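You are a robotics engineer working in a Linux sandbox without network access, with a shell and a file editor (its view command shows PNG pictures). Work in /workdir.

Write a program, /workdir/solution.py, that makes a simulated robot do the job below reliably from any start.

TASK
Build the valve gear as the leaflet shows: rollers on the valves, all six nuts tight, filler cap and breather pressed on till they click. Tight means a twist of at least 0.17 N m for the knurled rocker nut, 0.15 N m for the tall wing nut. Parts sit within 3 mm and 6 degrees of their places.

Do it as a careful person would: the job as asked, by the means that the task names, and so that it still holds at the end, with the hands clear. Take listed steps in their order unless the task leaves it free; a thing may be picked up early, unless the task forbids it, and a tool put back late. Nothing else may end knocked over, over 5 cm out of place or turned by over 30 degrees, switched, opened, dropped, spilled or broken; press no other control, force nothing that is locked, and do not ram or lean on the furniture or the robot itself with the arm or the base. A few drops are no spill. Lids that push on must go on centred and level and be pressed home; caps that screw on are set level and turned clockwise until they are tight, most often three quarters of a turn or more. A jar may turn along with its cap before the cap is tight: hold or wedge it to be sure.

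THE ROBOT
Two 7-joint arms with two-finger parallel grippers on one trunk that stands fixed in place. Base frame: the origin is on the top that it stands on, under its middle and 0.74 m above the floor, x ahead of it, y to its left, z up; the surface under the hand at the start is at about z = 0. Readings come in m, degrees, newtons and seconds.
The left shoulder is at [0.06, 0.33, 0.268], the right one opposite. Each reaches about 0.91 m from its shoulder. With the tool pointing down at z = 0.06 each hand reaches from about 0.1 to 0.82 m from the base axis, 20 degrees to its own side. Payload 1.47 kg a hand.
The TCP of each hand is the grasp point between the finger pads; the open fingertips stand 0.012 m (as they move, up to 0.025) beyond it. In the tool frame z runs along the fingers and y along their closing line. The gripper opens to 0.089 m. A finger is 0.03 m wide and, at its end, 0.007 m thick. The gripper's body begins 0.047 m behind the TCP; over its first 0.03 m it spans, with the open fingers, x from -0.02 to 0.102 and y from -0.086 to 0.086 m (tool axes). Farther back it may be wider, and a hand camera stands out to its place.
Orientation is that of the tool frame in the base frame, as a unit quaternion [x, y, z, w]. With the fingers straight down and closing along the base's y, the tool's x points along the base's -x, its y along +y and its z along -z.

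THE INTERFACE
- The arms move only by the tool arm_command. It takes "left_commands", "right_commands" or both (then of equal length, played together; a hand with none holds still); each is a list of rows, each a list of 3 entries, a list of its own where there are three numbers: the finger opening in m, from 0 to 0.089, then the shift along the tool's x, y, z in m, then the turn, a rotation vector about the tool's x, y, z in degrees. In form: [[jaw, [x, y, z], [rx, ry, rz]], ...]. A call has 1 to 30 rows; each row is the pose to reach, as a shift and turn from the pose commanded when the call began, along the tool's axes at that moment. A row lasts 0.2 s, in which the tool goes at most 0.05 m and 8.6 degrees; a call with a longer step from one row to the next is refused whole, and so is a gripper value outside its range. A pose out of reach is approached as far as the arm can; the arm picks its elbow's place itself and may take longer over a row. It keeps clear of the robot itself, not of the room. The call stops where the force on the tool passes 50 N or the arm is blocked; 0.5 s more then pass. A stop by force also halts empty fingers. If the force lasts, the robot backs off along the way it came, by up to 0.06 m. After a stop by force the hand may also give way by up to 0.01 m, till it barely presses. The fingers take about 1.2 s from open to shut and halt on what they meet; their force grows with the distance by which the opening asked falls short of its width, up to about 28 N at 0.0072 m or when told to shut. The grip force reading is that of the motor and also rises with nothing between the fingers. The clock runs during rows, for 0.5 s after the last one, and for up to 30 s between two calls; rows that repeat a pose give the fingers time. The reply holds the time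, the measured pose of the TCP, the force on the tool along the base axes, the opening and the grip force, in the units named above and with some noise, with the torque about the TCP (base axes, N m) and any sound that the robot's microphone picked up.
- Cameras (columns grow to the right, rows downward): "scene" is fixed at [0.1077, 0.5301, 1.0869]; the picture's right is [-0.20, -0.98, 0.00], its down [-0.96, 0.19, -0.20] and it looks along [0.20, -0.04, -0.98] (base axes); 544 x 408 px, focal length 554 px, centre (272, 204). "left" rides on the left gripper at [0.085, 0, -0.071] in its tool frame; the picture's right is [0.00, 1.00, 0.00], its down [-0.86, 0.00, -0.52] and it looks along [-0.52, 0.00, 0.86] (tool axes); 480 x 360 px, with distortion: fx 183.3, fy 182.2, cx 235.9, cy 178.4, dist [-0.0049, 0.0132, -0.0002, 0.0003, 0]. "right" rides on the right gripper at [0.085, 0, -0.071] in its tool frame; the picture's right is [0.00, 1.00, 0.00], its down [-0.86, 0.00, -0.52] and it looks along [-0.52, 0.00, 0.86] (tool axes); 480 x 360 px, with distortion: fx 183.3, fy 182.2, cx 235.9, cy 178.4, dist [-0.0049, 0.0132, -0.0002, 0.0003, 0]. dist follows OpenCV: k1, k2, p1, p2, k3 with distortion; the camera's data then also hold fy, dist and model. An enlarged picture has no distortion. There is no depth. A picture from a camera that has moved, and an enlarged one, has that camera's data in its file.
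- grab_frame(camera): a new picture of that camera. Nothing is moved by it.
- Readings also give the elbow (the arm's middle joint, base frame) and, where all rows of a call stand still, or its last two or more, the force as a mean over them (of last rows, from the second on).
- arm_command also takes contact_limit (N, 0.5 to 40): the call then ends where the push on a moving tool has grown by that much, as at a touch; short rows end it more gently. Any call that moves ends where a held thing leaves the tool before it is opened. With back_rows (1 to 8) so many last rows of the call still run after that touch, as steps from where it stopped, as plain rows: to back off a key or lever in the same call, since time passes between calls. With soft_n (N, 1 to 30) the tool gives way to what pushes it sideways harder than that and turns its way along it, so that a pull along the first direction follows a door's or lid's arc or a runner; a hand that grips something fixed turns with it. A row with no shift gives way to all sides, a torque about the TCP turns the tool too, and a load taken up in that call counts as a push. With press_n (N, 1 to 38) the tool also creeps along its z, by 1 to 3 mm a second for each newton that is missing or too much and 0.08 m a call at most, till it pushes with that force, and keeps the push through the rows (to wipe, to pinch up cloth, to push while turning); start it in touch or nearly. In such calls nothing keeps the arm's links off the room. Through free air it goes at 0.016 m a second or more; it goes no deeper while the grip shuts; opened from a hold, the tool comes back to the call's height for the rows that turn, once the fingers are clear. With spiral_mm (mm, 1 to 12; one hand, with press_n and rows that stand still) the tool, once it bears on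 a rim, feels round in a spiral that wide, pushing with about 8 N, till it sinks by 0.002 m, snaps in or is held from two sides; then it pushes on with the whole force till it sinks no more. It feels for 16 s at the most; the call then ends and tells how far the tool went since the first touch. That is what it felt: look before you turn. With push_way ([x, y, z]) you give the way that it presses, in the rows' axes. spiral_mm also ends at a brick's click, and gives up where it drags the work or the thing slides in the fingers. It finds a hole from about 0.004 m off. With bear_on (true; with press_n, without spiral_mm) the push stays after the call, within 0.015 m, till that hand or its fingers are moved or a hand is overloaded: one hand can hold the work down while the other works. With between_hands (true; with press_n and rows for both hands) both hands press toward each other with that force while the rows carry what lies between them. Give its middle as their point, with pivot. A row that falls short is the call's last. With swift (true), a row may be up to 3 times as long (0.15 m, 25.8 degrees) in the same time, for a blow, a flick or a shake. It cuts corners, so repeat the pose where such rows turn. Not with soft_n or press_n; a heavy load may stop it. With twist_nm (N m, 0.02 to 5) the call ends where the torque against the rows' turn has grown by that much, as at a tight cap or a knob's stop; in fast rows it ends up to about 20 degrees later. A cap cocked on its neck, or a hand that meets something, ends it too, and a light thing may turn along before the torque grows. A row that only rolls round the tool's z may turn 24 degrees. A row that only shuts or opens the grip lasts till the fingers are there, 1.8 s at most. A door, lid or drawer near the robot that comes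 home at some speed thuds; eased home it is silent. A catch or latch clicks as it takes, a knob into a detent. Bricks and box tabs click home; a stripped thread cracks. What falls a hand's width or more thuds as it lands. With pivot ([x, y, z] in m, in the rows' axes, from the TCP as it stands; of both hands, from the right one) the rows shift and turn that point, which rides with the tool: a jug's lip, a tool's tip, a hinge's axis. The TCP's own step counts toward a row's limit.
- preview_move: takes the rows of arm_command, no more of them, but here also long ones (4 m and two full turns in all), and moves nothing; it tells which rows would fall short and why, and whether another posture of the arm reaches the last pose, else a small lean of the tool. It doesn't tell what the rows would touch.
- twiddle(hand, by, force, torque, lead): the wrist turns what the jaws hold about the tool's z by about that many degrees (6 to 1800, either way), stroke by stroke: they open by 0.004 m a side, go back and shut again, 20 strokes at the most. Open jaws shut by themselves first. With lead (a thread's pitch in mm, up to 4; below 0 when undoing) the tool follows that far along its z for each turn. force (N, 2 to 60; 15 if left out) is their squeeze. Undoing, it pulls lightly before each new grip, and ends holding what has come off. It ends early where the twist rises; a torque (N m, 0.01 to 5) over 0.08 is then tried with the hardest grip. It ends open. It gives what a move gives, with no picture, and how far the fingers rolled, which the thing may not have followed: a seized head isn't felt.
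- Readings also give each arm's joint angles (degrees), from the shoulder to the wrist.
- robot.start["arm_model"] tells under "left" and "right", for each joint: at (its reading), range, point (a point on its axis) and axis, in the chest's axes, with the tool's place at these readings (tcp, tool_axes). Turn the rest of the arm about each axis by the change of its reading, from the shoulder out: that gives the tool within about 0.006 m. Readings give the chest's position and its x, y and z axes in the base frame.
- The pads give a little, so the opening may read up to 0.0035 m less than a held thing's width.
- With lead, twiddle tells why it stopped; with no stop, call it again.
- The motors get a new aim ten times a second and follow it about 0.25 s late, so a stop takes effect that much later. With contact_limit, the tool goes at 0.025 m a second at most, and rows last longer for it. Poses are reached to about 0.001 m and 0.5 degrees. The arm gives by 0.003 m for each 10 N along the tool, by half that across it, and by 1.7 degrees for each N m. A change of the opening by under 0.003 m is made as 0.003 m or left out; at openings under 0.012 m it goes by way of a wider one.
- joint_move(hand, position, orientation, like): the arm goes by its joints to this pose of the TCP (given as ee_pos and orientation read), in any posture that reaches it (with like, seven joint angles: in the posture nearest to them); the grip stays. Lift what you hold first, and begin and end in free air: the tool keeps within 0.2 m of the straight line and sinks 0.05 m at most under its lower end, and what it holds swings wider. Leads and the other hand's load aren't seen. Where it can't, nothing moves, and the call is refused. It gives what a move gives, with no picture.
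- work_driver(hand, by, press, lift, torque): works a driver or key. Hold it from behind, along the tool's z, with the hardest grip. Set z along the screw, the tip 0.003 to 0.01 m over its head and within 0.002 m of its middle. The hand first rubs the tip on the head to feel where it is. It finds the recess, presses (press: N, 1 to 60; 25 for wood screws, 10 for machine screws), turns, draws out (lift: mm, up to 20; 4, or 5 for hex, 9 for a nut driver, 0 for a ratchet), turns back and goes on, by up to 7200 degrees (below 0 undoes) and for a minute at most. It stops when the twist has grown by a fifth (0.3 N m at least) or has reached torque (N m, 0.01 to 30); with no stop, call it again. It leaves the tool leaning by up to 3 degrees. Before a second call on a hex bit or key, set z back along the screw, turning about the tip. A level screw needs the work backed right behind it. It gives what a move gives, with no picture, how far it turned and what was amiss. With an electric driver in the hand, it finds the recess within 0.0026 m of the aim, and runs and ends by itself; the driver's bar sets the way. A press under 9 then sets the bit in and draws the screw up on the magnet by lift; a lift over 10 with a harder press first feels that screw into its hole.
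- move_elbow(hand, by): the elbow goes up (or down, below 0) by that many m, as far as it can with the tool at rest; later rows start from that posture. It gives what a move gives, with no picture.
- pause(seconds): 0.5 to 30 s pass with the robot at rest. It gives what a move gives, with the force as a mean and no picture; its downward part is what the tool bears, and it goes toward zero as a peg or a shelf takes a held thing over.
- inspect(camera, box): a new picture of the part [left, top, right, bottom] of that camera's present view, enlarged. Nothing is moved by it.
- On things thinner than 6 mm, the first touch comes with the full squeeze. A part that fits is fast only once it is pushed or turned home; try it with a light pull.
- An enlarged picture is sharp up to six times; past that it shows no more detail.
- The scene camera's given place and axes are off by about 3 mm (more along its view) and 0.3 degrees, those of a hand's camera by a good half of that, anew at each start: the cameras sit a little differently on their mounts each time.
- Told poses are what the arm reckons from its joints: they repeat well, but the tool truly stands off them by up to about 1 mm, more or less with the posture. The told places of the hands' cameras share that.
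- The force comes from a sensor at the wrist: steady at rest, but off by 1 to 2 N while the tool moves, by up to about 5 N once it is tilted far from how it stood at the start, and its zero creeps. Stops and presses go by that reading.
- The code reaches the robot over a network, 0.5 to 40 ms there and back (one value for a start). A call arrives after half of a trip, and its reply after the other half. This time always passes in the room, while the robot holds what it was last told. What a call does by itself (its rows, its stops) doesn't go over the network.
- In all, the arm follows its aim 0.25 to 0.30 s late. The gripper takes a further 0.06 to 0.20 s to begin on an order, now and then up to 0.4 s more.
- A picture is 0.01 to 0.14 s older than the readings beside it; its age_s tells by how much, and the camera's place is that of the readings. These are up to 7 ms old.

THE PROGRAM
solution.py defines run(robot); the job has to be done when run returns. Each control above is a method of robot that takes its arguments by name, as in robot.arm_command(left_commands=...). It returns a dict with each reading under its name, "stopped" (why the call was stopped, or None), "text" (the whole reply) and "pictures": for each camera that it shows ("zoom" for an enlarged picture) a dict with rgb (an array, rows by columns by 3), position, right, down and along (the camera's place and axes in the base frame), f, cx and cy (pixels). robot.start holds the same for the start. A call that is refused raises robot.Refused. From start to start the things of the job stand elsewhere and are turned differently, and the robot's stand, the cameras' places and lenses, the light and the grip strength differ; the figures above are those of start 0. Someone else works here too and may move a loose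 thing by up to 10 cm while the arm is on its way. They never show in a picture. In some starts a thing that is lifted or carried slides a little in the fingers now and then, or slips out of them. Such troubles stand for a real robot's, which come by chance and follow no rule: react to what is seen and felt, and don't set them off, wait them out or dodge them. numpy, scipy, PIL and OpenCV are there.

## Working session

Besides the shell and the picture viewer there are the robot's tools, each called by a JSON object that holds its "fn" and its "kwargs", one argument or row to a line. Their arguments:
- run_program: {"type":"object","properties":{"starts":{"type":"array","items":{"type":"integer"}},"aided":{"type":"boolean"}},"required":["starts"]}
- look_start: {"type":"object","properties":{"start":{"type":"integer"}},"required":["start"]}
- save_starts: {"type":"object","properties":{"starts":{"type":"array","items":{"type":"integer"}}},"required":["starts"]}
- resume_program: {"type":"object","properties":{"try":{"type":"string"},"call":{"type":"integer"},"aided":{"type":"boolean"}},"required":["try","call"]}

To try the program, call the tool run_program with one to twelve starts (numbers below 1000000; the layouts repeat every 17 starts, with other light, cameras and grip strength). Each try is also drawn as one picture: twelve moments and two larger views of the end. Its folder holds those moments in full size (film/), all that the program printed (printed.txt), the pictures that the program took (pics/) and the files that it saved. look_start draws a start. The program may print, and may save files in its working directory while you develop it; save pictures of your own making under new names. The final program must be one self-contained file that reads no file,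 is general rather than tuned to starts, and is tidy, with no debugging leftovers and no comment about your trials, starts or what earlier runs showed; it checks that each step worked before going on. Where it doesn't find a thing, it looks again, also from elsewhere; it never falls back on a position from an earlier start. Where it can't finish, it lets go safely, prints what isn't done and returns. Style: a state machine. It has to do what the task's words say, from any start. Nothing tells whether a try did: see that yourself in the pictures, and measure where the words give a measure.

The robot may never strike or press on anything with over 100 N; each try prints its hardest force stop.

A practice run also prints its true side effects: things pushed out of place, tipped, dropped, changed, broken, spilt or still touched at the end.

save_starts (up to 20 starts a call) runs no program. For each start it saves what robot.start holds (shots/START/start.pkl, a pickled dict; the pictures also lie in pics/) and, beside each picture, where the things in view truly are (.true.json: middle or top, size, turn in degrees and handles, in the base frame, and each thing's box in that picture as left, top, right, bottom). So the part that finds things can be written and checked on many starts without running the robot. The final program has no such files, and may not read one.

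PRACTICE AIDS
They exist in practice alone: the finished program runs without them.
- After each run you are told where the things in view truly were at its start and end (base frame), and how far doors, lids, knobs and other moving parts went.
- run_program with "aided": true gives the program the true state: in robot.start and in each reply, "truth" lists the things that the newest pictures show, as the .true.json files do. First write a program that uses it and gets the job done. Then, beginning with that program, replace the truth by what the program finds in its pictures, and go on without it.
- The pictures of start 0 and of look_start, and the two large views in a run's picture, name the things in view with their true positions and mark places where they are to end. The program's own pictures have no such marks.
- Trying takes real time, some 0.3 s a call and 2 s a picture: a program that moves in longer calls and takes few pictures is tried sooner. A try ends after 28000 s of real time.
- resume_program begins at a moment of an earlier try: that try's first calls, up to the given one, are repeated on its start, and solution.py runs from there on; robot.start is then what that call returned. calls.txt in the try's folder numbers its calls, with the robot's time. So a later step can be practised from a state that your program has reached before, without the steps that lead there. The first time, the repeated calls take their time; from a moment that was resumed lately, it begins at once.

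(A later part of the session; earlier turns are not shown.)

```bash
cd /workdir; ls -R runs/003_start12; head -c 6000 runs/003_start12/printed.txt; cat runs/003_start12/calls.txt
```

```text
runs/003_start12:
calls.txt
film
film.png
pics
printed.txt
solution.py

runs/003_start12/film:
00_0s.png
01_0s.png
02_5s.png
03_5s.png
04_5s.png
05_5s.png
06_5s.png
07_5s.png
08_5s.png
09_5s.png
10_8s.png
11_8s.png

runs/003_start12/pics:
000_left.json
000_left.png
000_right.json
000_right.png
000_scene.json
000_scene.png
004_scene.json
004_scene.png
005_zoom.json
005_zoom.png
007_left.json
007_left.png
008_zoom.json
008_zoom.png
009_zoom.json
009_zoom.png
010_zoom.json
010_zoom.png
011_zoom.json
011_zoom.png
dict_keys(['stopped', 'text', 't', 'left_ee_pos', 'left_orientation', 'left_wrist_force', 'left_torque', 'left_width', 'left_grip_force', 'left_joint angles', 'left_elbow', 'right_ee_pos', 'right_orientation', 'right_wrist_force', 'right_torque', 'right_width', 'right_grip_force', 'right_joint angles', 'right_elbow', 'chest position', 'chest axes', 'truth', 'pictures', 'arm_model'])
[{'name': 'pushrod', 'centre': [0.326, -0.069, 0.039], 'size': [0.008, 0.008, 0.07], 'yaw': -90.0, 'tilt': 0, 'foot_top_z': [0.004, 0.074]}, {'name': 'rocker arm', 'centre': [0.137, 0.404, 0.01], 'size': [0.021, 0.061, 0.02], 'yaw': 125.0, 'tilt': 0, 'foot_top_z': [0.0, 0.02]}, {'name': 'pushrod', 'centre': [0.326, -0.109, 0.039], 'size': [0.008, 0.008, 0.07], 'yaw': -90.0, 'tilt': 0, 'foot_top_z': [0.004, 0.074]}, {'name': 'rocker arm', 'centre': [0.102, 0.215, 0.01], 'size': [0.021, 0.061, 0.02], 'yaw': 28.0, 'tilt': 0, 'foot_top_z': [0.0, 0.02]}, {'name': 'pushrod', 'centre': [0.326, -0.149, 0.039], 'size': [0.008, 0.008, 0.07], 'yaw': -90.0, 'tilt': 0, 'foot_top_z': [0.004, 0.074]}, {'name': 'rocker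 arm', 'centre': [0.395, 0.076, 0.01], 'size': [0.021, 0.061, 0.02], 'yaw': 84.0, 'tilt': 0, 'foot_top_z': [0.0, 0.02]}, {'name': 'pushrod', 'centre': [0.326, -0.189, 0.039], 'size': [0.008, 0.008, 0.07], 'yaw': -90.0, 'tilt': 0, 'foot_top_z': [0.004, 0.074]}, {'name': 'rocker arm', 'centre': [0.167, 0.03, 0.01], 'size': [0.021, 0.061, 0.02], 'yaw': -170.0, 'tilt': 0, 'foot_top_z': [0.0, 0.02]}, {'name': 'pushrod guide', 'centre': [0.41, 0.132, 0.005], 'size': [0.058, 0.016, 0.01], 'yaw': -139.0, 'tilt': 0, 'foot_top_z': [0.0, 0.01]}, {'name': 'pushrod guide', 'centre': [0.35, 0.219, 0.005], 'size': [0.058, 0.016, 0.01], 'yaw': 178.0, 'tilt': 0, 'foot_top_z': [0.0, 0.01]}, {'name': 'cork gasket', 'centre': [0.45, 0.278, 0.014], 'size': [0.212, 0.094, 0.004], 'yaw': -90.0, 'tilt': 0, 'foot_top_z': [0.012, 0.016]}, {'name': 'clear rocker cover', 'centre': [0.432, -0.112, 0.043], 'size': [0.212, 0.094, 0.086], 'yaw': -103.0, 'tilt': 0, 'foot_top_z': [0.0, 0.086]}, {'name': 'knurled rocker nut', 'centre': [0.233, 0.25, 0.012], 'size': [0.023, 0.023, 0.015], 'yaw': -146.0, 'tilt': 0, 'foot_top_z': [0.004, 0.019]}, {'name': 'knurled rocker nut', 'centre': [0.392, 0.436, 0.008], 'size': [0.023, 0.023, 0.015], 'yaw': -180.0, 'tilt': 0, 'foot_top_z': [0.0, 0.015]}, {'name': 'knurled rocker nut', 'centre': [0.276, 0.321, 0.012], 'size': [0.023, 0.023, 0.015], 'yaw': -43.0, 'tilt': 0, 'foot_top_z': [0.004, 0.019]}, {'name': 'knurled rocker nut', 'centre': [0.157, 0.132, 0.008], 'size': [0.023, 0.023, 0.015], 'yaw': -108.0, 'tilt': 0, 'foot_top_z': [0.0, 0.015]}]
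t: 2.8
left_ee_pos: [0.1996, 0.5496, 0.3491]
left_orientation: [0.0, 1.0, -0.001, 0.0]
left_wrist_force: [0.1, 0.0, 0.3]
left_torque: [0.01, 0.01, 0.0]
left_width: 0.0889
left_grip_force: 0.0
left_joint angles: [55.0, -89.2, -31.0, 124.0, -46.1, 134.6, -161.7]
left_elbow: [-0.086, 0.585, 0.317]
right_ee_pos: [0.3735, -0.1197, 0.3092]
right_orientation: [0.001, 1.0, 0.001, 0.001]
right_wrist_force: [0.0, -0.2, 0.0]
right_torque: [0.02, -0.01, 0.0]
right_width: 0.0889
right_grip_force: 0.0
right_joint angles: [56.6, -21.2, -19.0, 123.4, -7.0, 76.7, -139.6]
right_elbow: [0.0409, -0.389, 0.559]
left joints allow a turn about the tool's z of: [40.0, -360.0]
chest position: [0.0001, -0.0, 0.2681]
chest axes: [[1.0, 0.0, 0.0], [0.0, 1.0, 0.0], [0.0, 0.0, 1.0]]
dict_keys(['stopped', 'text', 't', 'left_ee_pos', 'left_orientation', 'left_wrist_force', 'left_torque', 'left_width', 'left_grip_force', 'left_joint angles', 'left_elbow', 'right_ee_pos', 'right_orientation', 'right_wrist_force', 'right_torque', 'right_width', 'right_grip_force', 'right_joint angles', 'right_elbow', "left joints allow a turn about the tool's z of", 'chest position', 'chest axes', 'truth', 'pictures']) dict_keys([])
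taken
dict_keys(['stopped', 'text', 'taken', 'truth', 'pictures'])
2.37 times; it has an f, cx and cy of its own
{'position': array([0.0949, 0.036 , 1.0748]), 'right': array([ 0.2461, -0.9692,  0.    ]), 'down': array([-0.9485, -0.2409, -0.2055]), 'along': array([ 0.1992,  0.0506, -0.9787]), 'f': 1297.1, 'cx': 193.9, 'cy': 482.5, 'age_s': 0.035, 'rgb': (408, 544, 3)}
3.96 times; it has an f, cx and cy of its own
{'position': array([0.2469, 0.1   , 0.3674]), 'right': array([ 3.4e-03,  1.0e+00, -4.0e-04]), 'down': array([ 0.6272, -0.0018,  0.7789]), 'along': array([ 0.7789, -0.0029, -0.6272]), 'f': 725.4, 'cx': 461.3, 'cy': 351.8, 'age_s': 0.043, 'rgb': (358, 480, 3)}
3.96 times; it has an f, cx and cy of its own
{'position': array([0.2469, 0.1001, 0.3674]), 'right': array([ 3.5e-03,  1.0e+00, -5.0e-04]), 'down': array([ 0.6271, -0.0018,  0.779 ]), 'along': array([ 0.779 , -0.0029, -0.6271]), 'f': 725.4, 'cx': -13.5, 'cy': 351.8, 'age_s': 0.02, 'rgb': (358, 480, 3)}
3.95 times; it has an f, cx and cy of its own
{'position': array([0.2469, 0.1001, 0.3674]), 'right': array([ 3.5e-03,  1.0e+00, -5.0e-04]), 'down': array([ 0.6271, -0.0018,  0.779 ]), 'along': array([ 0.779 , -0.0029, -0.6271]), 'f': 724.7, 'cx': 461.1, 'cy': 73.3, 'age_s': 0.02, 'rgb': (358, 480, 3)}
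3.95 times; it has an f, cx and cy of its own
{'position': array([0.2469, 0.1001, 0.3674]), 'right': array([ 3.6e-03,  1.0e+00, -4.0e-04]), 'down': array([ 0.6271, -0.0019,  0.779 ]), 'along': array([ 0.779 , -0.003 , -0.6271]), 'f': 724.7, 'cx': -13.3, 'cy': 73.3, 'age_s': 0.04, 'rgb': (358, 480, 3)}
[{'name': 'pushrod', 'centre': [0.326, -0.069, 0.039], 'size': [0.008, 0.008, 0.07], 'yaw': -90.0, 'tilt': 0, 'foot_top_z': [0.004, 0.074]}, {'name': 'rocker arm', 'centre': [0.137, 0.404, 0.01], 'size': [0.021, 0.061, 0.02], 'yaw': 125.0, 'tilt': 0, 'foot_top_z': [0.0, 0.02]}, {'name': 'pushrod', 'centre': [0.326, -0.109, 0.039], 'size': [0.008, 0.008, 0.07], 'yaw': -90.0, 'tilt': 0, 'foot_top_z': [0.004, 0.074]}, {'name': 'rocker arm', 'centre': [0.102, 0.215, 0.01], 'size': [0.021, 0.061, 0.02], 'yaw': 28.0, 'tilt': 0, 'foot_top_1 2.8 s arm_command
2 5.1 s arm_command
3 5.1 s grab_frame
4 5.2 s inspect
5 8.3 s arm_command
6 8.3 s grab_frame
7 8.3 s inspect
8 8.3 s inspect
9 8.3 s inspect
10 8.3 s inspect
```

View /workdir/runs/003_start12/film.png

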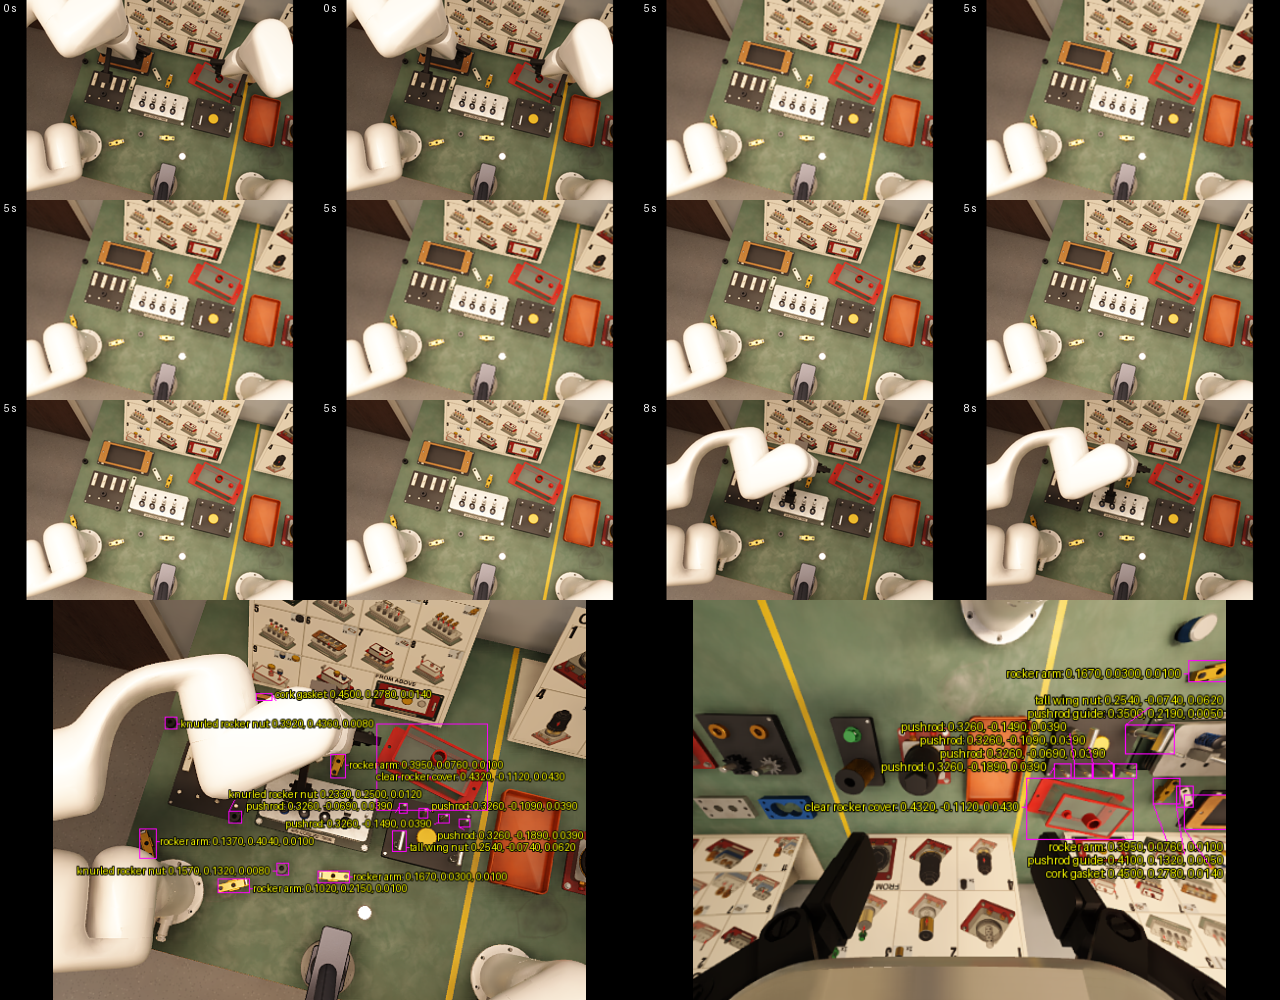

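```bash
cd /workdir; python3 -c "
from PIL import Image
d='runs/003_start12/pics/'
M=Image.new('RGB',(960,358*2+360))
for i,n in enumerate(['008','009','010','011']): M.paste(Image.open(d+n+'_zoom.png'),((i%2)*480,(i//2)*358))
M.paste(Image.open(d+'007_left.png'),(0,716))
M.rotate(180).save('v/a.png')
"
```

```text
(no output)
```

View /workdir/v/a.png

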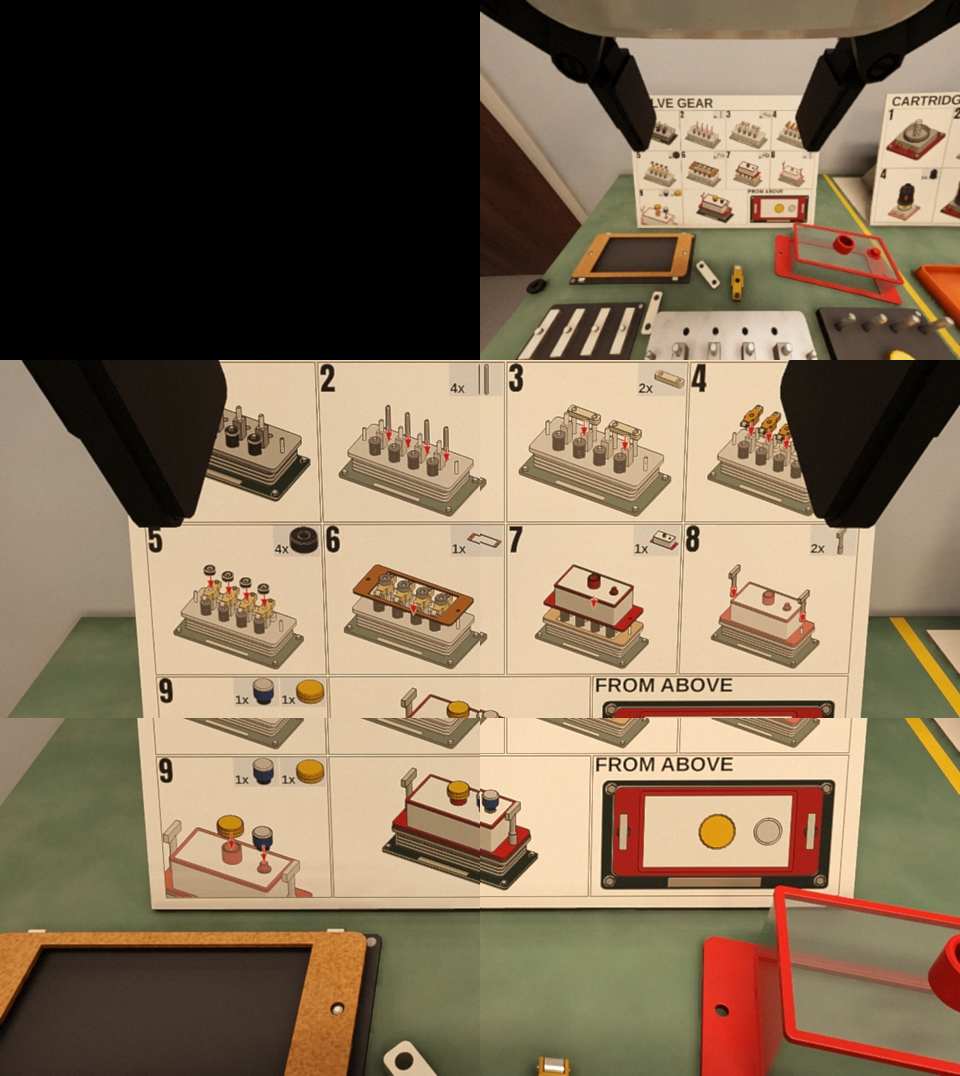

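```bash
cd /workdir; cat > dev/base.py <<'EOF'
import numpy as np, pickle, time, os
from scipy.spatial.transform import Rotation as Rot
from PIL import Image
def Rdown(yaw, tilt=0.0):
    return Rot.from_euler('z', yaw, degrees=True).as_matrix() @ Rot.from_euler('y', tilt, degrees=True).as_matrix() @ np.diag([-1., 1, -1])
CAM=np.array([0.085,0,-0.071]); CAMR=np.array([[0,1,0],[-0.856,0,-0.517],[-0.517,0,0.856]]).T
class Arm:
    def __init__(s, robot, name):
        s.r=robot; s.n=name; s.upd(robot.start); s.jaw=0.089
    def upd(s,o):
        s.last=o; s.p=np.array(o[s.n+'_ee_pos']); s.R=Rot.from_quat(o[s.n+'_orientation']).as_matrix(); s.q=o[s.n+'_joint angles']
    def rows(s,p,R,jaw,step=0.04,astep=8.0):
        d=s.R.T@(np.array(p)-s.p); rv=Rot.from_matrix(s.R.T@R).as_rotvec(degrees=True)
        n=int(max(1,np.ceil(np.linalg.norm(d)/step),np.ceil(np.linalg.norm(rv)/astep)))
        return [[jaw,(d*(i+1)/n).tolist(),(rv*(i+1)/n).tolist()] for i in range(n)]
    def go(s,p,R=None,jaw=None,step=0.04,**kw):
        R=s.R if R is None else R
        jaw=s.jaw if jaw is None else jaw
        rows=s.rows(p,R,jaw,step)
        if len(rows)<30: rows.append(rows[-1])
        o=s.r.arm_command(**{s.n+'_commands':rows},**kw)
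        s.jaw=jaw; s.upd(o)
        if o['stopped'] or np.linalg.norm(s.p-p)>0.004: print('STOP',p,o['text'][:700])
        return o
    def view(s,pt,half,full=False):
        c=s.p+s.R@CAM; v=(s.R@CAMR).T@(np.array(pt)-c)
        u,w=235.9+183.3*v[0]/v[2],178.4+182.2*v[1]/v[2]; h=max(40,183.3*half/v[2])
        b=[int(max(0,u-h)),int(max(0,w-h*.75)),int(min(480,u+h)),int(min(360,w+h*.75))]
        return s.r.inspect(camera=s.n,box=b)
    def aim(s,pt,yaw,dist,ang,tilt=0):
        # camera at dist from pt, line of sight ang degrees from tool z toward the fingers
        R=Rdown(yaw,tilt); d=R@np.array([-np.sin(np.radians(ang)),0,np.cos(np.radians(ang))])
        return s.go(np.array(pt)-d*dist-R@CAM,R)
EOF
cat dev/base.py > solution.py; cat >> solution.py <<'EOF'
def run(robot):
    print(os.getcwd(), os.listdir('.'), os.path.exists('/workdir/dev'))
    L=Arm(robot,'left'); Rr=Arm(robot,'right')
    o=Rr.go([0.25,-0.45,0.35])
    L.go([0.40,0.07,0.30],Rdown(0,-20))
    for pt in ([0.66,0.05,0.2],[0.66,-0.04,0.2],[0.61,0.05,0.12],[0.61,0.16,0.12],[0.66,0.16,0.2]): L.view(pt,0.06)
    H=np.array([0.28,0.1,0.05])
    for yaw in (10,90,150):
        for ang in (5,45):
            L.go([*L.p[:2],0.25],Rdown(yaw))
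            L.aim(H,yaw,0.17 if ang==5 else 0.23,ang); print(yaw,ang,L.p,L.q)
            L.view(H,0.13)
            L.view(H+[0,0.06,0],0.05);L.view(H+[0,-0.06,0],0.05)
    H=np.array([0.28,-0.13,0.04])
    for yaw in (150,90,10):
        for ang in (5,45):
            L.go([*L.p[:2],0.25],Rdown(yaw))
            L.aim(H,yaw,0.2 if ang==5 else 0.25,ang); print(yaw,ang,L.p,L.q)
            L.view(H,0.12)
EOF
```

```text
(no output)
```

{"fn": "run_program", "kwargs": {
  "starts": [12]
}}

```text
start 12: the program ran to its end; ended at 47 s after 55 calls; force stops 0; side effects: none; picture: runs/004_start12/film.png
truly, at the start (base frame, m): pushrod middle [0.326, -0.069, 0.039], turned -90.0 degrees; rocker arm middle [0.137, 0.404, 0.01], turned 125.0 degrees; pushrod middle [0.326, -0.109, 0.039], turned -90.0 degrees; rocker arm middle [0.102, 0.215, 0.01], turned 28.0 degrees; pushrod middle [0.326, -0.149, 0.039], turned -90.0 degrees; rocker arm middle [0.395, 0.076, 0.01], turned 84.0 degrees; pushrod middle [0.326, -0.189, 0.039], turned -90.0 degrees; rocker arm middle [0.167, 0.03, 0.01], turned -170.0 degrees; pushrod guide middle [0.41, 0.132, 0.005], turned -139.0 degrees; pushrod guide middle [0.35, 0.219, 0.005], turned 178.0 degrees; cork gasket middle [0.45, 0.278, 0.014], turned -90.0 degrees; clear rocker cover middle [0.432, -0.112, 0.043], turned -103.0 degrees; knurled rocker nut middle [0.233, 0.25, 0.012], turned -146.0 degrees; knurled rocker nut middle [0.392, 0.436, 0.008], turned -180.0 degrees; knurled rocker nut middle [0.276, 0.321, 0.012], turned -43.0 degrees; knurled rocker nut middle [0.157, 0.132, 0.008], turned -108.0 degrees
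truly, at the end (base frame, m): pushrod middle [0.326, -0.069, 0.039], turned -90.0 degrees; rocker arm middle [0.137, 0.404, 0.01], turned 125.0 degrees; pushrod middle [0.326, -0.109, 0.039], turned -90.0 degrees; rocker arm middle [0.102, 0.215, 0.01], turned 28.0 degrees; pushrod middle [0.326, -0.149, 0.039], turned -90.0 degrees; rocker arm middle [0.395, 0.076, 0.01], turned 84.0 degrees; pushrod middle [0.326, -0.189, 0.039], turned -90.0 degrees; rocker arm middle [0.167, 0.03, 0.01], turned -170.0 degrees; pushrod guide middle [0.41, 0.132, 0.005], turned -139.0 degrees; pushrod guide middle [0.35, 0.219, 0.005], turned 178.0 degrees; cork gasket middle [0.45, 0.278, 0.014], turned -90.0 degrees; clear rocker cover middle [0.432, -0.112, 0.043], turned -103.0 degrees; knurled rocker nut middle [0.233, 0.25, 0.012], turned -146.0 degrees; knurled rocker nut middle [0.392, 0.436, 0.008], turned -180.0 degrees; knurled rocker nut middle [0.276, 0.321, 0.012], turned -43.0 degrees; knurled rocker nut middle [0.157, 0.132, 0.008], turned -108.0 degrees
/workdir/runs/004_start12 ['.link', 'solution.py', 'printed.txt', 'pics'] True
10 5 [0.3496 0.1133 0.1479] [62.6, -15.8, -25.4, 145.9, -9.3, 48.7, -126.1]
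10 45 [0.2028 0.086  0.1424] [70.5, -32.0, -11.5, 160.6, -7.4, 51.1, -104.3]
90 5 [0.2803 0.1709 0.1481] [43.1, -35.2, -7.6, 161.7, -5.3, 53.4, -50.0]
90 45 [0.2797 0.0216 0.1411] [50.7, -10.1, 3.9, 143.2, 0.8, 47.1, -36.0]
150 5 [0.2193 0.135  0.1477] [44.7, -40.6, 6.1, 165.0, 5.2, 55.6, 16.4]
150 45 [0.3478 0.0617 0.1421] [38.8, -7.5, 4.3, 140.4, 0.5, 47.1, 12.7]
150 5 [ 0.2207 -0.0961  0.1669] [48.3, 1.5, 21.1, 125.9, -0.6, 52.6, 39.5]
150 45 [ 0.3595 -0.1753  0.1451] [48.7, 27.5, 12.8, 94.7, -6.8, 58.7, 34.0]
90 5 [ 0.2804 -0.0614  0.1676] [35.8, 0.5, 24.9, 126.8, -0.4, 52.9, -29.1]
90 45 [ 0.2789 -0.2218  0.1453] [47.3, 30.5, 26.0, 92.6, -14.8, 60.3, -12.4]
10 5 [ 0.3458 -0.1176  0.168 ] [20.5, 19.2, 40.9, 108.0, -14.7, 58.2, -102.3]
10 45 [ 0.1894 -0.1463  0.1457] [29.9, 14.3, 47.1, 118.8, -13.0, 52.0, -85.8]
```

```bash
cd /workdir; cat > dev/mont.py <<'EOF'
import sys,glob,os
from PIL import Image,ImageDraw
def mont(files,out,cols=3,scale=1.0,rot=0):
    ims=[Image.open(f).convert('RGB').rotate(rot) for f in files]
    w=int(max(i.width for i in ims)*scale);h=int(max(i.height for i in ims)*scale)
    M=Image.new('RGB',(w*min(cols,len(ims)),h*((len(ims)+cols-1)//cols)))
    for k,(f,i) in enumerate(zip(files,ims)):
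        i=i.resize((int(i.width*scale),int(i.height*scale)),Image.LANCZOS)
        ImageDraw.Draw(i).text((3,3),os.path.basename(f)[:-4],fill=(0,255,255))
        M.paste(i,((k%cols)*w,(k//cols)*h))
    M.save(out)
if __name__=='__main__':
    run=glob.glob(f'runs/{int(sys.argv[1]):03d}_*')[0]
    fs=[]
    allf=sorted(glob.glob(run+'/pics/*.png'))
    for t in sys.argv[2].split(','):
        a,b=(t.split('-')+[t])[:2] if '-' in t else (t,t)
        fs+=[f for f in allf if int(a)<=int(os.path.basename(f).split('_')[0])<=int(b)]
    mont(fs,sys.argv[6] if len(sys.argv)>6 else 'v/a.png',int(sys.argv[3]) if len(sys.argv)>3 else 3,float(sys.argv[4]) if len(sys.argv)>4 else 1,int(sys.argv[5]) if len(sys.argv)>5 else 0)
EOF
ls runs/004_start12/pics/*.png | xargs -n1 basename | tr '\n' ' '; python3 dev/mont.py 4 4-8 3 1 180; python3 dev/mont.py 4 9-28 3 1 0 v/b.png
```

```text
000_left.png 000_right.png 000_scene.png 003_zoom.png 004_zoom.png 005_zoom.png 006_zoom.png 007_zoom.png 011_zoom.png 012_zoom.png 013_zoom.png 016_zoom.png 017_zoom.png 018_zoom.png 022_zoom.png 023_zoom.png 024_zoom.png 027_zoom.png 028_zoom.png 029_zoom.png 033_zoom.png 034_zoom.png 035_zoom.png 038_zoom.png 039_zoom.png 040_zoom.png 044_zoom.png 048_zoom.png 051_zoom.png 055_zoom.png 059_zoom.png 062_zoom.png 
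```

View /workdir/v/a.png

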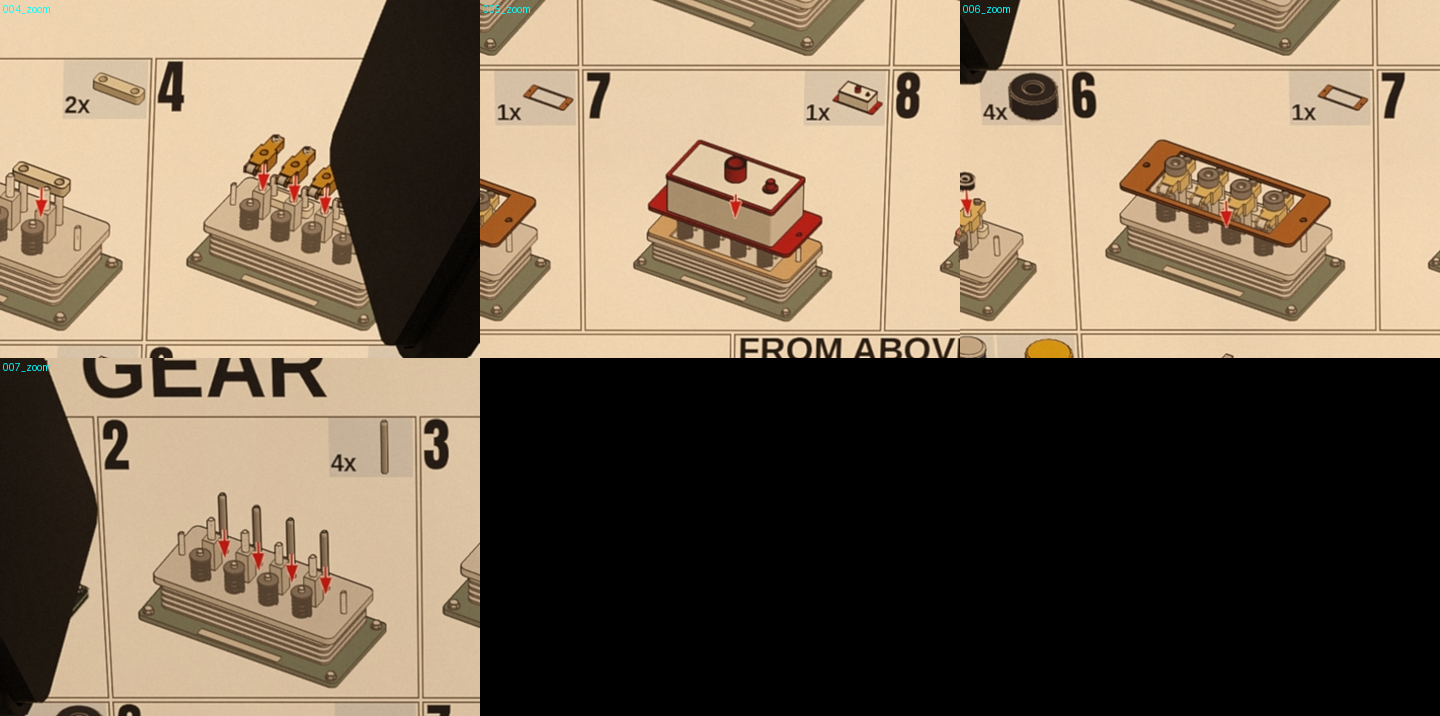

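View /workdir/v/b.png

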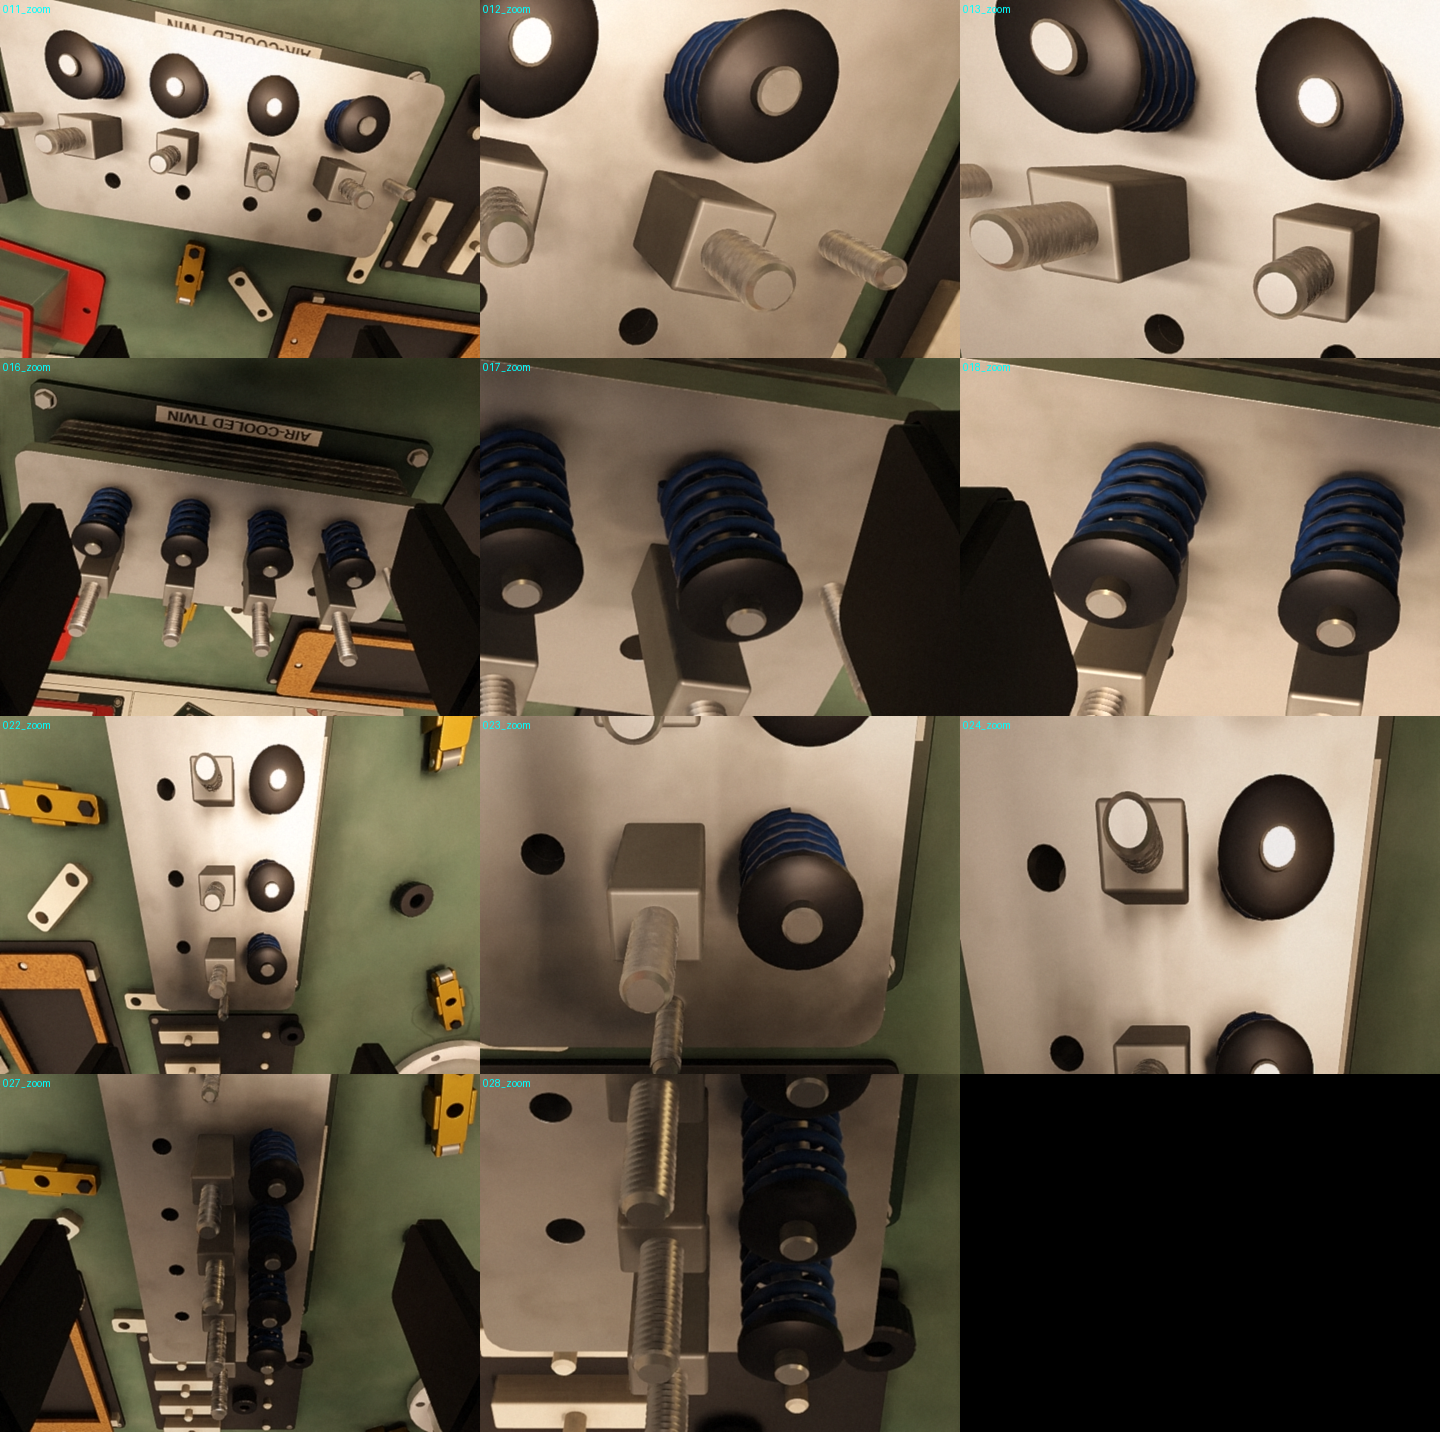

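```bash
cd /workdir; python3 dev/mont.py 4 33,38-62 3 1 0 v/b.png
```

```text
(no output)
```

View /workdir/v/b.png

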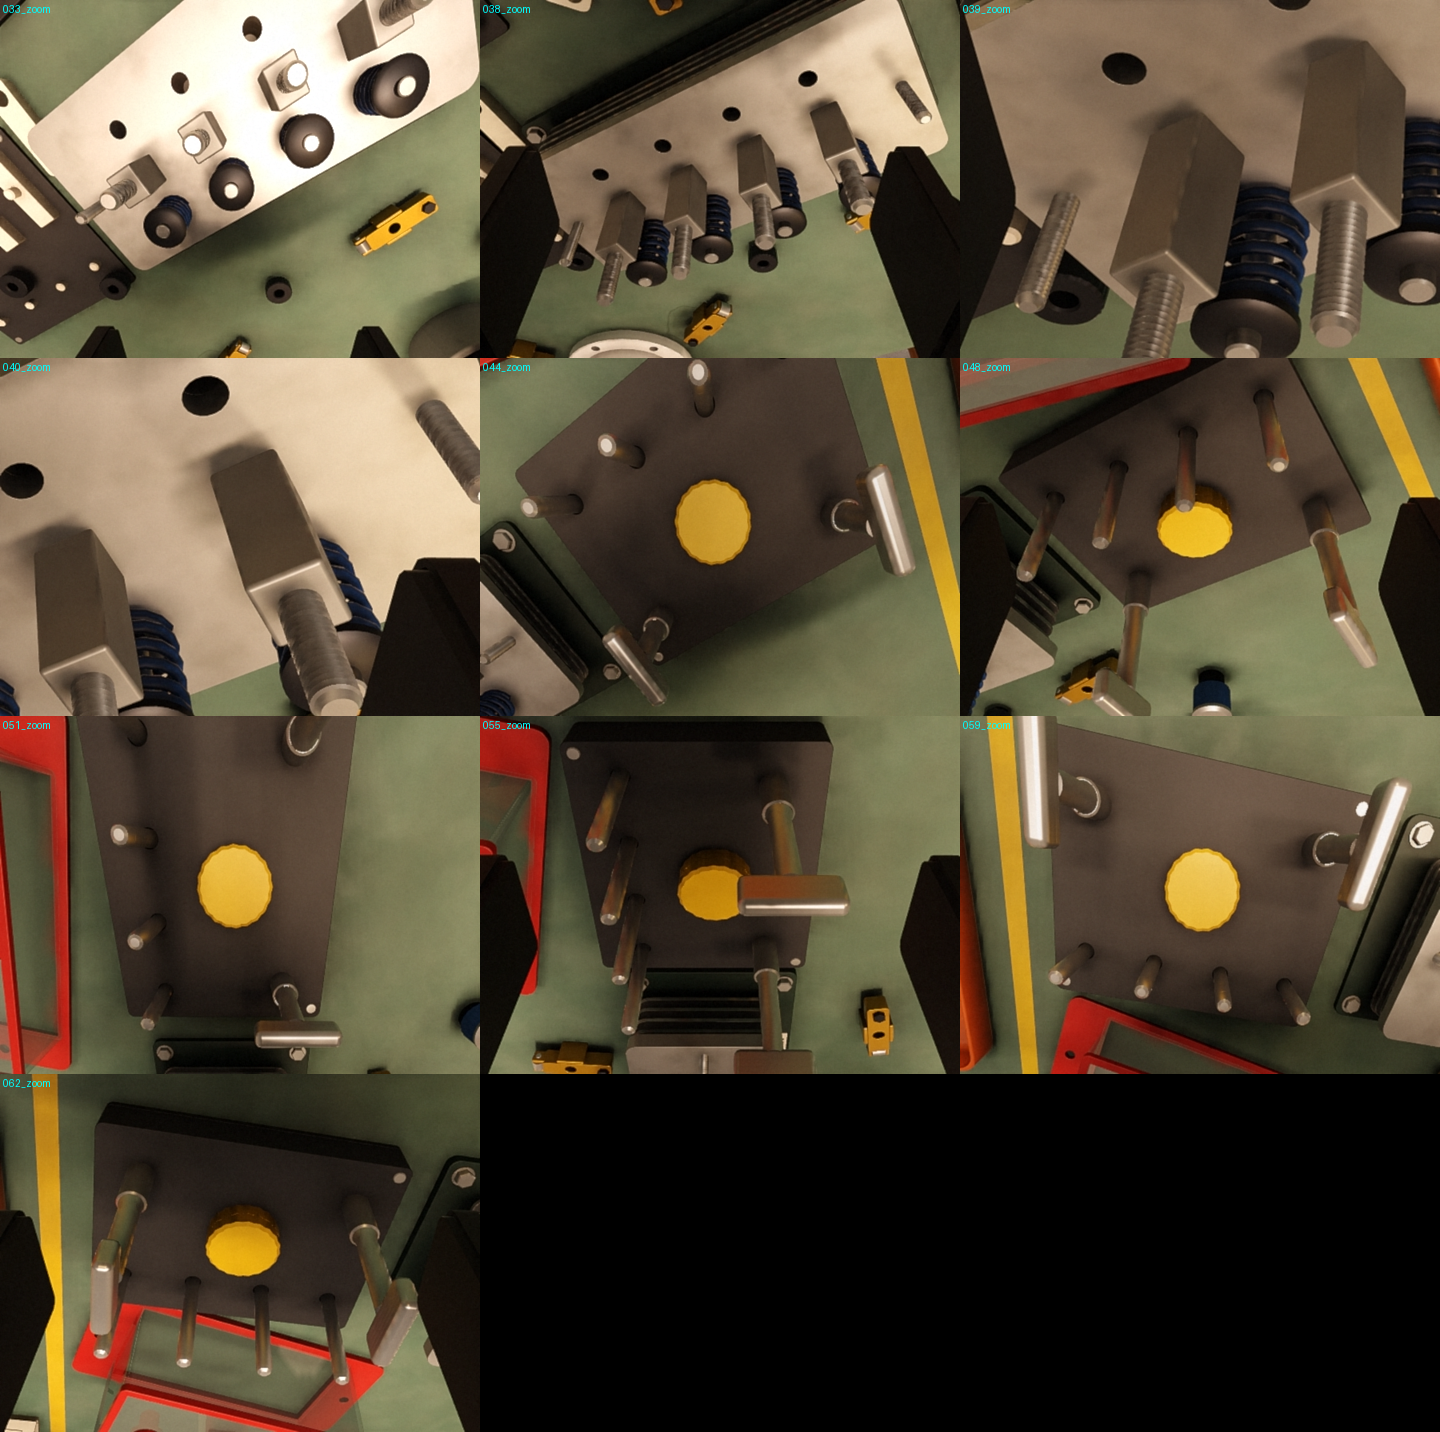

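```bash
cd /workdir; cat > dev/vt.py <<'EOF'
import numpy as np, cv2, json, glob, os
from PIL import Image
class Cam:
    def __init__(s,d,rgb=None):
        s.c=np.array(d['position'],float); M=np.array([d['right'],d['down'],d['along']],float).T
        u,_,vt=np.linalg.svd(M); s.R=u@vt
        s.f=d['f']; s.fy=d.get('fy',d['f']); s.cx=d['cx']; s.cy=d['cy']; s.dist=d.get('dist'); s.rgb=d['rgb'] if rgb is None else rgb
    def proj(s,P):
        v=(np.asarray(P,float)-s.c)@s.R; x=v[...,0]/v[...,2]; y=v[...,1]/v[...,2]
        if s.dist is not None:
            k1,k2,p1,p2,k3=s.dist; r=x*x+y*y; g=1+r*(k1+r*(k2+r*k3))
            x,y=x*g+2*p1*x*y+p2*(r+2*x*x),y*g+p1*(r+2*y*y)+2*p2*x*y
        return np.stack([s.f*x+s.cx,s.fy*y+s.cy],-1)
    def ray(s,u,v):
        d=s.R@np.array([(u-s.cx)/s.f,(v-s.cy)/s.fy,1]); return d/np.linalg.norm(d)
    def onz(s,u,v,z):
        d=s.ray(u,v); return s.c+d*(z-s.c[2])/d[2]
def load(run,n):
    d=glob.glob(f'/workdir/runs/{run:03d}_*')[0]
    f=glob.glob(f'{d}/pics/{n:03d}_*.png')[0]
    return Cam(json.load(open(f[:-4]+'.json')),np.array(Image.open(f).convert('RGB')))
def plane(cam,o,a,b,w,h,res,grid=0.01,gain=1):
    us=np.arange(-w/2,w/2,res); vs=np.arange(-h/2,h/2,res)
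    P=np.array(o)+us[None,:,None]*np.array(a)+vs[:,None,None]*np.array(b)
    uv=cam.proj(P).astype(np.float32)
    im=cv2.remap(cam.rgb,uv[...,0],uv[...,1],cv2.INTER_CUBIC)
    if gain!=1: im=(255*(im/255.)**(1/gain)).astype(np.uint8)
    if grid:
        ov=im.copy()
        for k in range(-40,41):
            x=int(round((k*grid+w/2)/res)); y=int(round((k*grid+h/2)/res)); col=(255,0,255) if k==0 else (0,255,255)
            cv2.line(ov,(x,0),(x,im.shape[0]),col,1); cv2.line(ov,(0,y),(im.shape[1],y),col,1)
        im=cv2.addWeighted(im,.7,ov,.3,0)
    return im
def ortho(cam,c,w,h,res,**k):  # up = +x, right = -y
    return plane(cam,c,[0,-1,0],[-1,0,0],w,h,res,**k)
def tri(obs):
    A=np.zeros((3,3));b=np.zeros(3)
    for c,(u,v) in obs:
        d=c.ray(u,v); M=np.eye(3)-np.outer(d,d); A+=M; b+=M@c.c
    p=np.linalg.solve(A,b)
    return p,[np.round(c.proj(p)-uv,1) for c,uv in obs]
def save(ims,cols=1,out='/workdir/v/a.png'):
    h=max(i.shape[0] for i in ims); w=max(i.shape[1] for i in ims)
    M=np.zeros((h*((len(ims)+cols-1)//cols),w*cols,3),np.uint8)
    for k,i in enumerate(ims): M[(k//cols)*h:(k//cols)*h+i.shape[0],(k%cols)*w:(k%cols)*w+i.shape[1]]=i
    Image.fromarray(M).save(out)
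EOF
cd dev; python3 -c "
from vt import *
np.set_printoptions(precision=4,suppress=True)
c={n:load(4,n) for n in (11,12,13,16,17,18,22,23,24,27,28,33,38,39,40)}
print('hole +y',tri([(c[11],(314,215)),(c[12],(158,326)),(c[23],(63,137)),(c[38],(120,175)),(c[33],(118,129))]))
print('hole +y',tri([(c[11],(314,215)),(c[12],(158,326)),(c[22],(183,231)),(c[38],(120,175)),(c[33],(118,129))]))
print('hole -y',tri([(c[11],(112,180)),(c[38],(328,78))]))
print('hole -y2',tri([(c[11],(183,192)),(c[38],(251,114)),(c[22],(166,73))]))
print('valve +y',tri([(c[11],(368,125)),(c[12],(300,90)),(c[17],(263,265)),(c[23],(322,210)),(c[33],(168,226))]))
print('stud +y',tri([(c[11],(363,200)),(c[12],(290,290)),(c[16],(348,303)),(c[23],(166,274))]))
print('end stud +y',tri([(c[12],(411,272)),(c[39],(68,302))]))
print('valve -y',tri([(c[11],(67,63)),(c[13],(94,45)),(c[18],(146,245)),(c[33],(406,87))]))
"

```

```text
hole +y (array([0.3168, 0.1523, 0.0488]), [array([0.4, 3.3]), array([-0. ,  9.2]), array([4.3, 6.4]), array([ 4.3, -2.3]), array([3.7, 3.7])])
hole +y (array([0.3168, 0.1523, 0.0489]), [array([0.4, 3.4]), array([-0.2,  9.4]), array([1.7, 2.1]), array([ 4.3, -2.3]), array([3.7, 3.6])])
hole -y (array([0.3155, 0.0309, 0.0484]), [array([3.4, 1.9]), array([4.3, 0.4])])
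hole -y2 (array([0.3163, 0.0712, 0.0496]), [array([1. , 3.7]), array([ 5. , -0.5]), array([2.5, 3.8])])
valve +y (array([0.2659, 0.1512, 0.0826]), [array([-3.5,  5.8]), array([-9.2, 13.4]), array([-1.8, -5.1]), array([ 5.5, -1.1]), array([0.6, 7.2])])
stud +y (array([0.2905, 0.1511, 0.1065]), [array([-0.7,  2.9]), array([-5.1,  4.4]), array([-0.2, -0.9]), array([11.7,  3.2])])
end stud +y (array([0.2902, 0.1913, 0.0726]), [array([6.9, 6.2]), array([ 8.8, -4.1])])
valve -y (array([0.2651, 0.0302, 0.0833]), [array([3. , 5.7]), array([ 4.1, 11.1]), array([-0.8, -2.6]), array([4.6, 5.6])])
```

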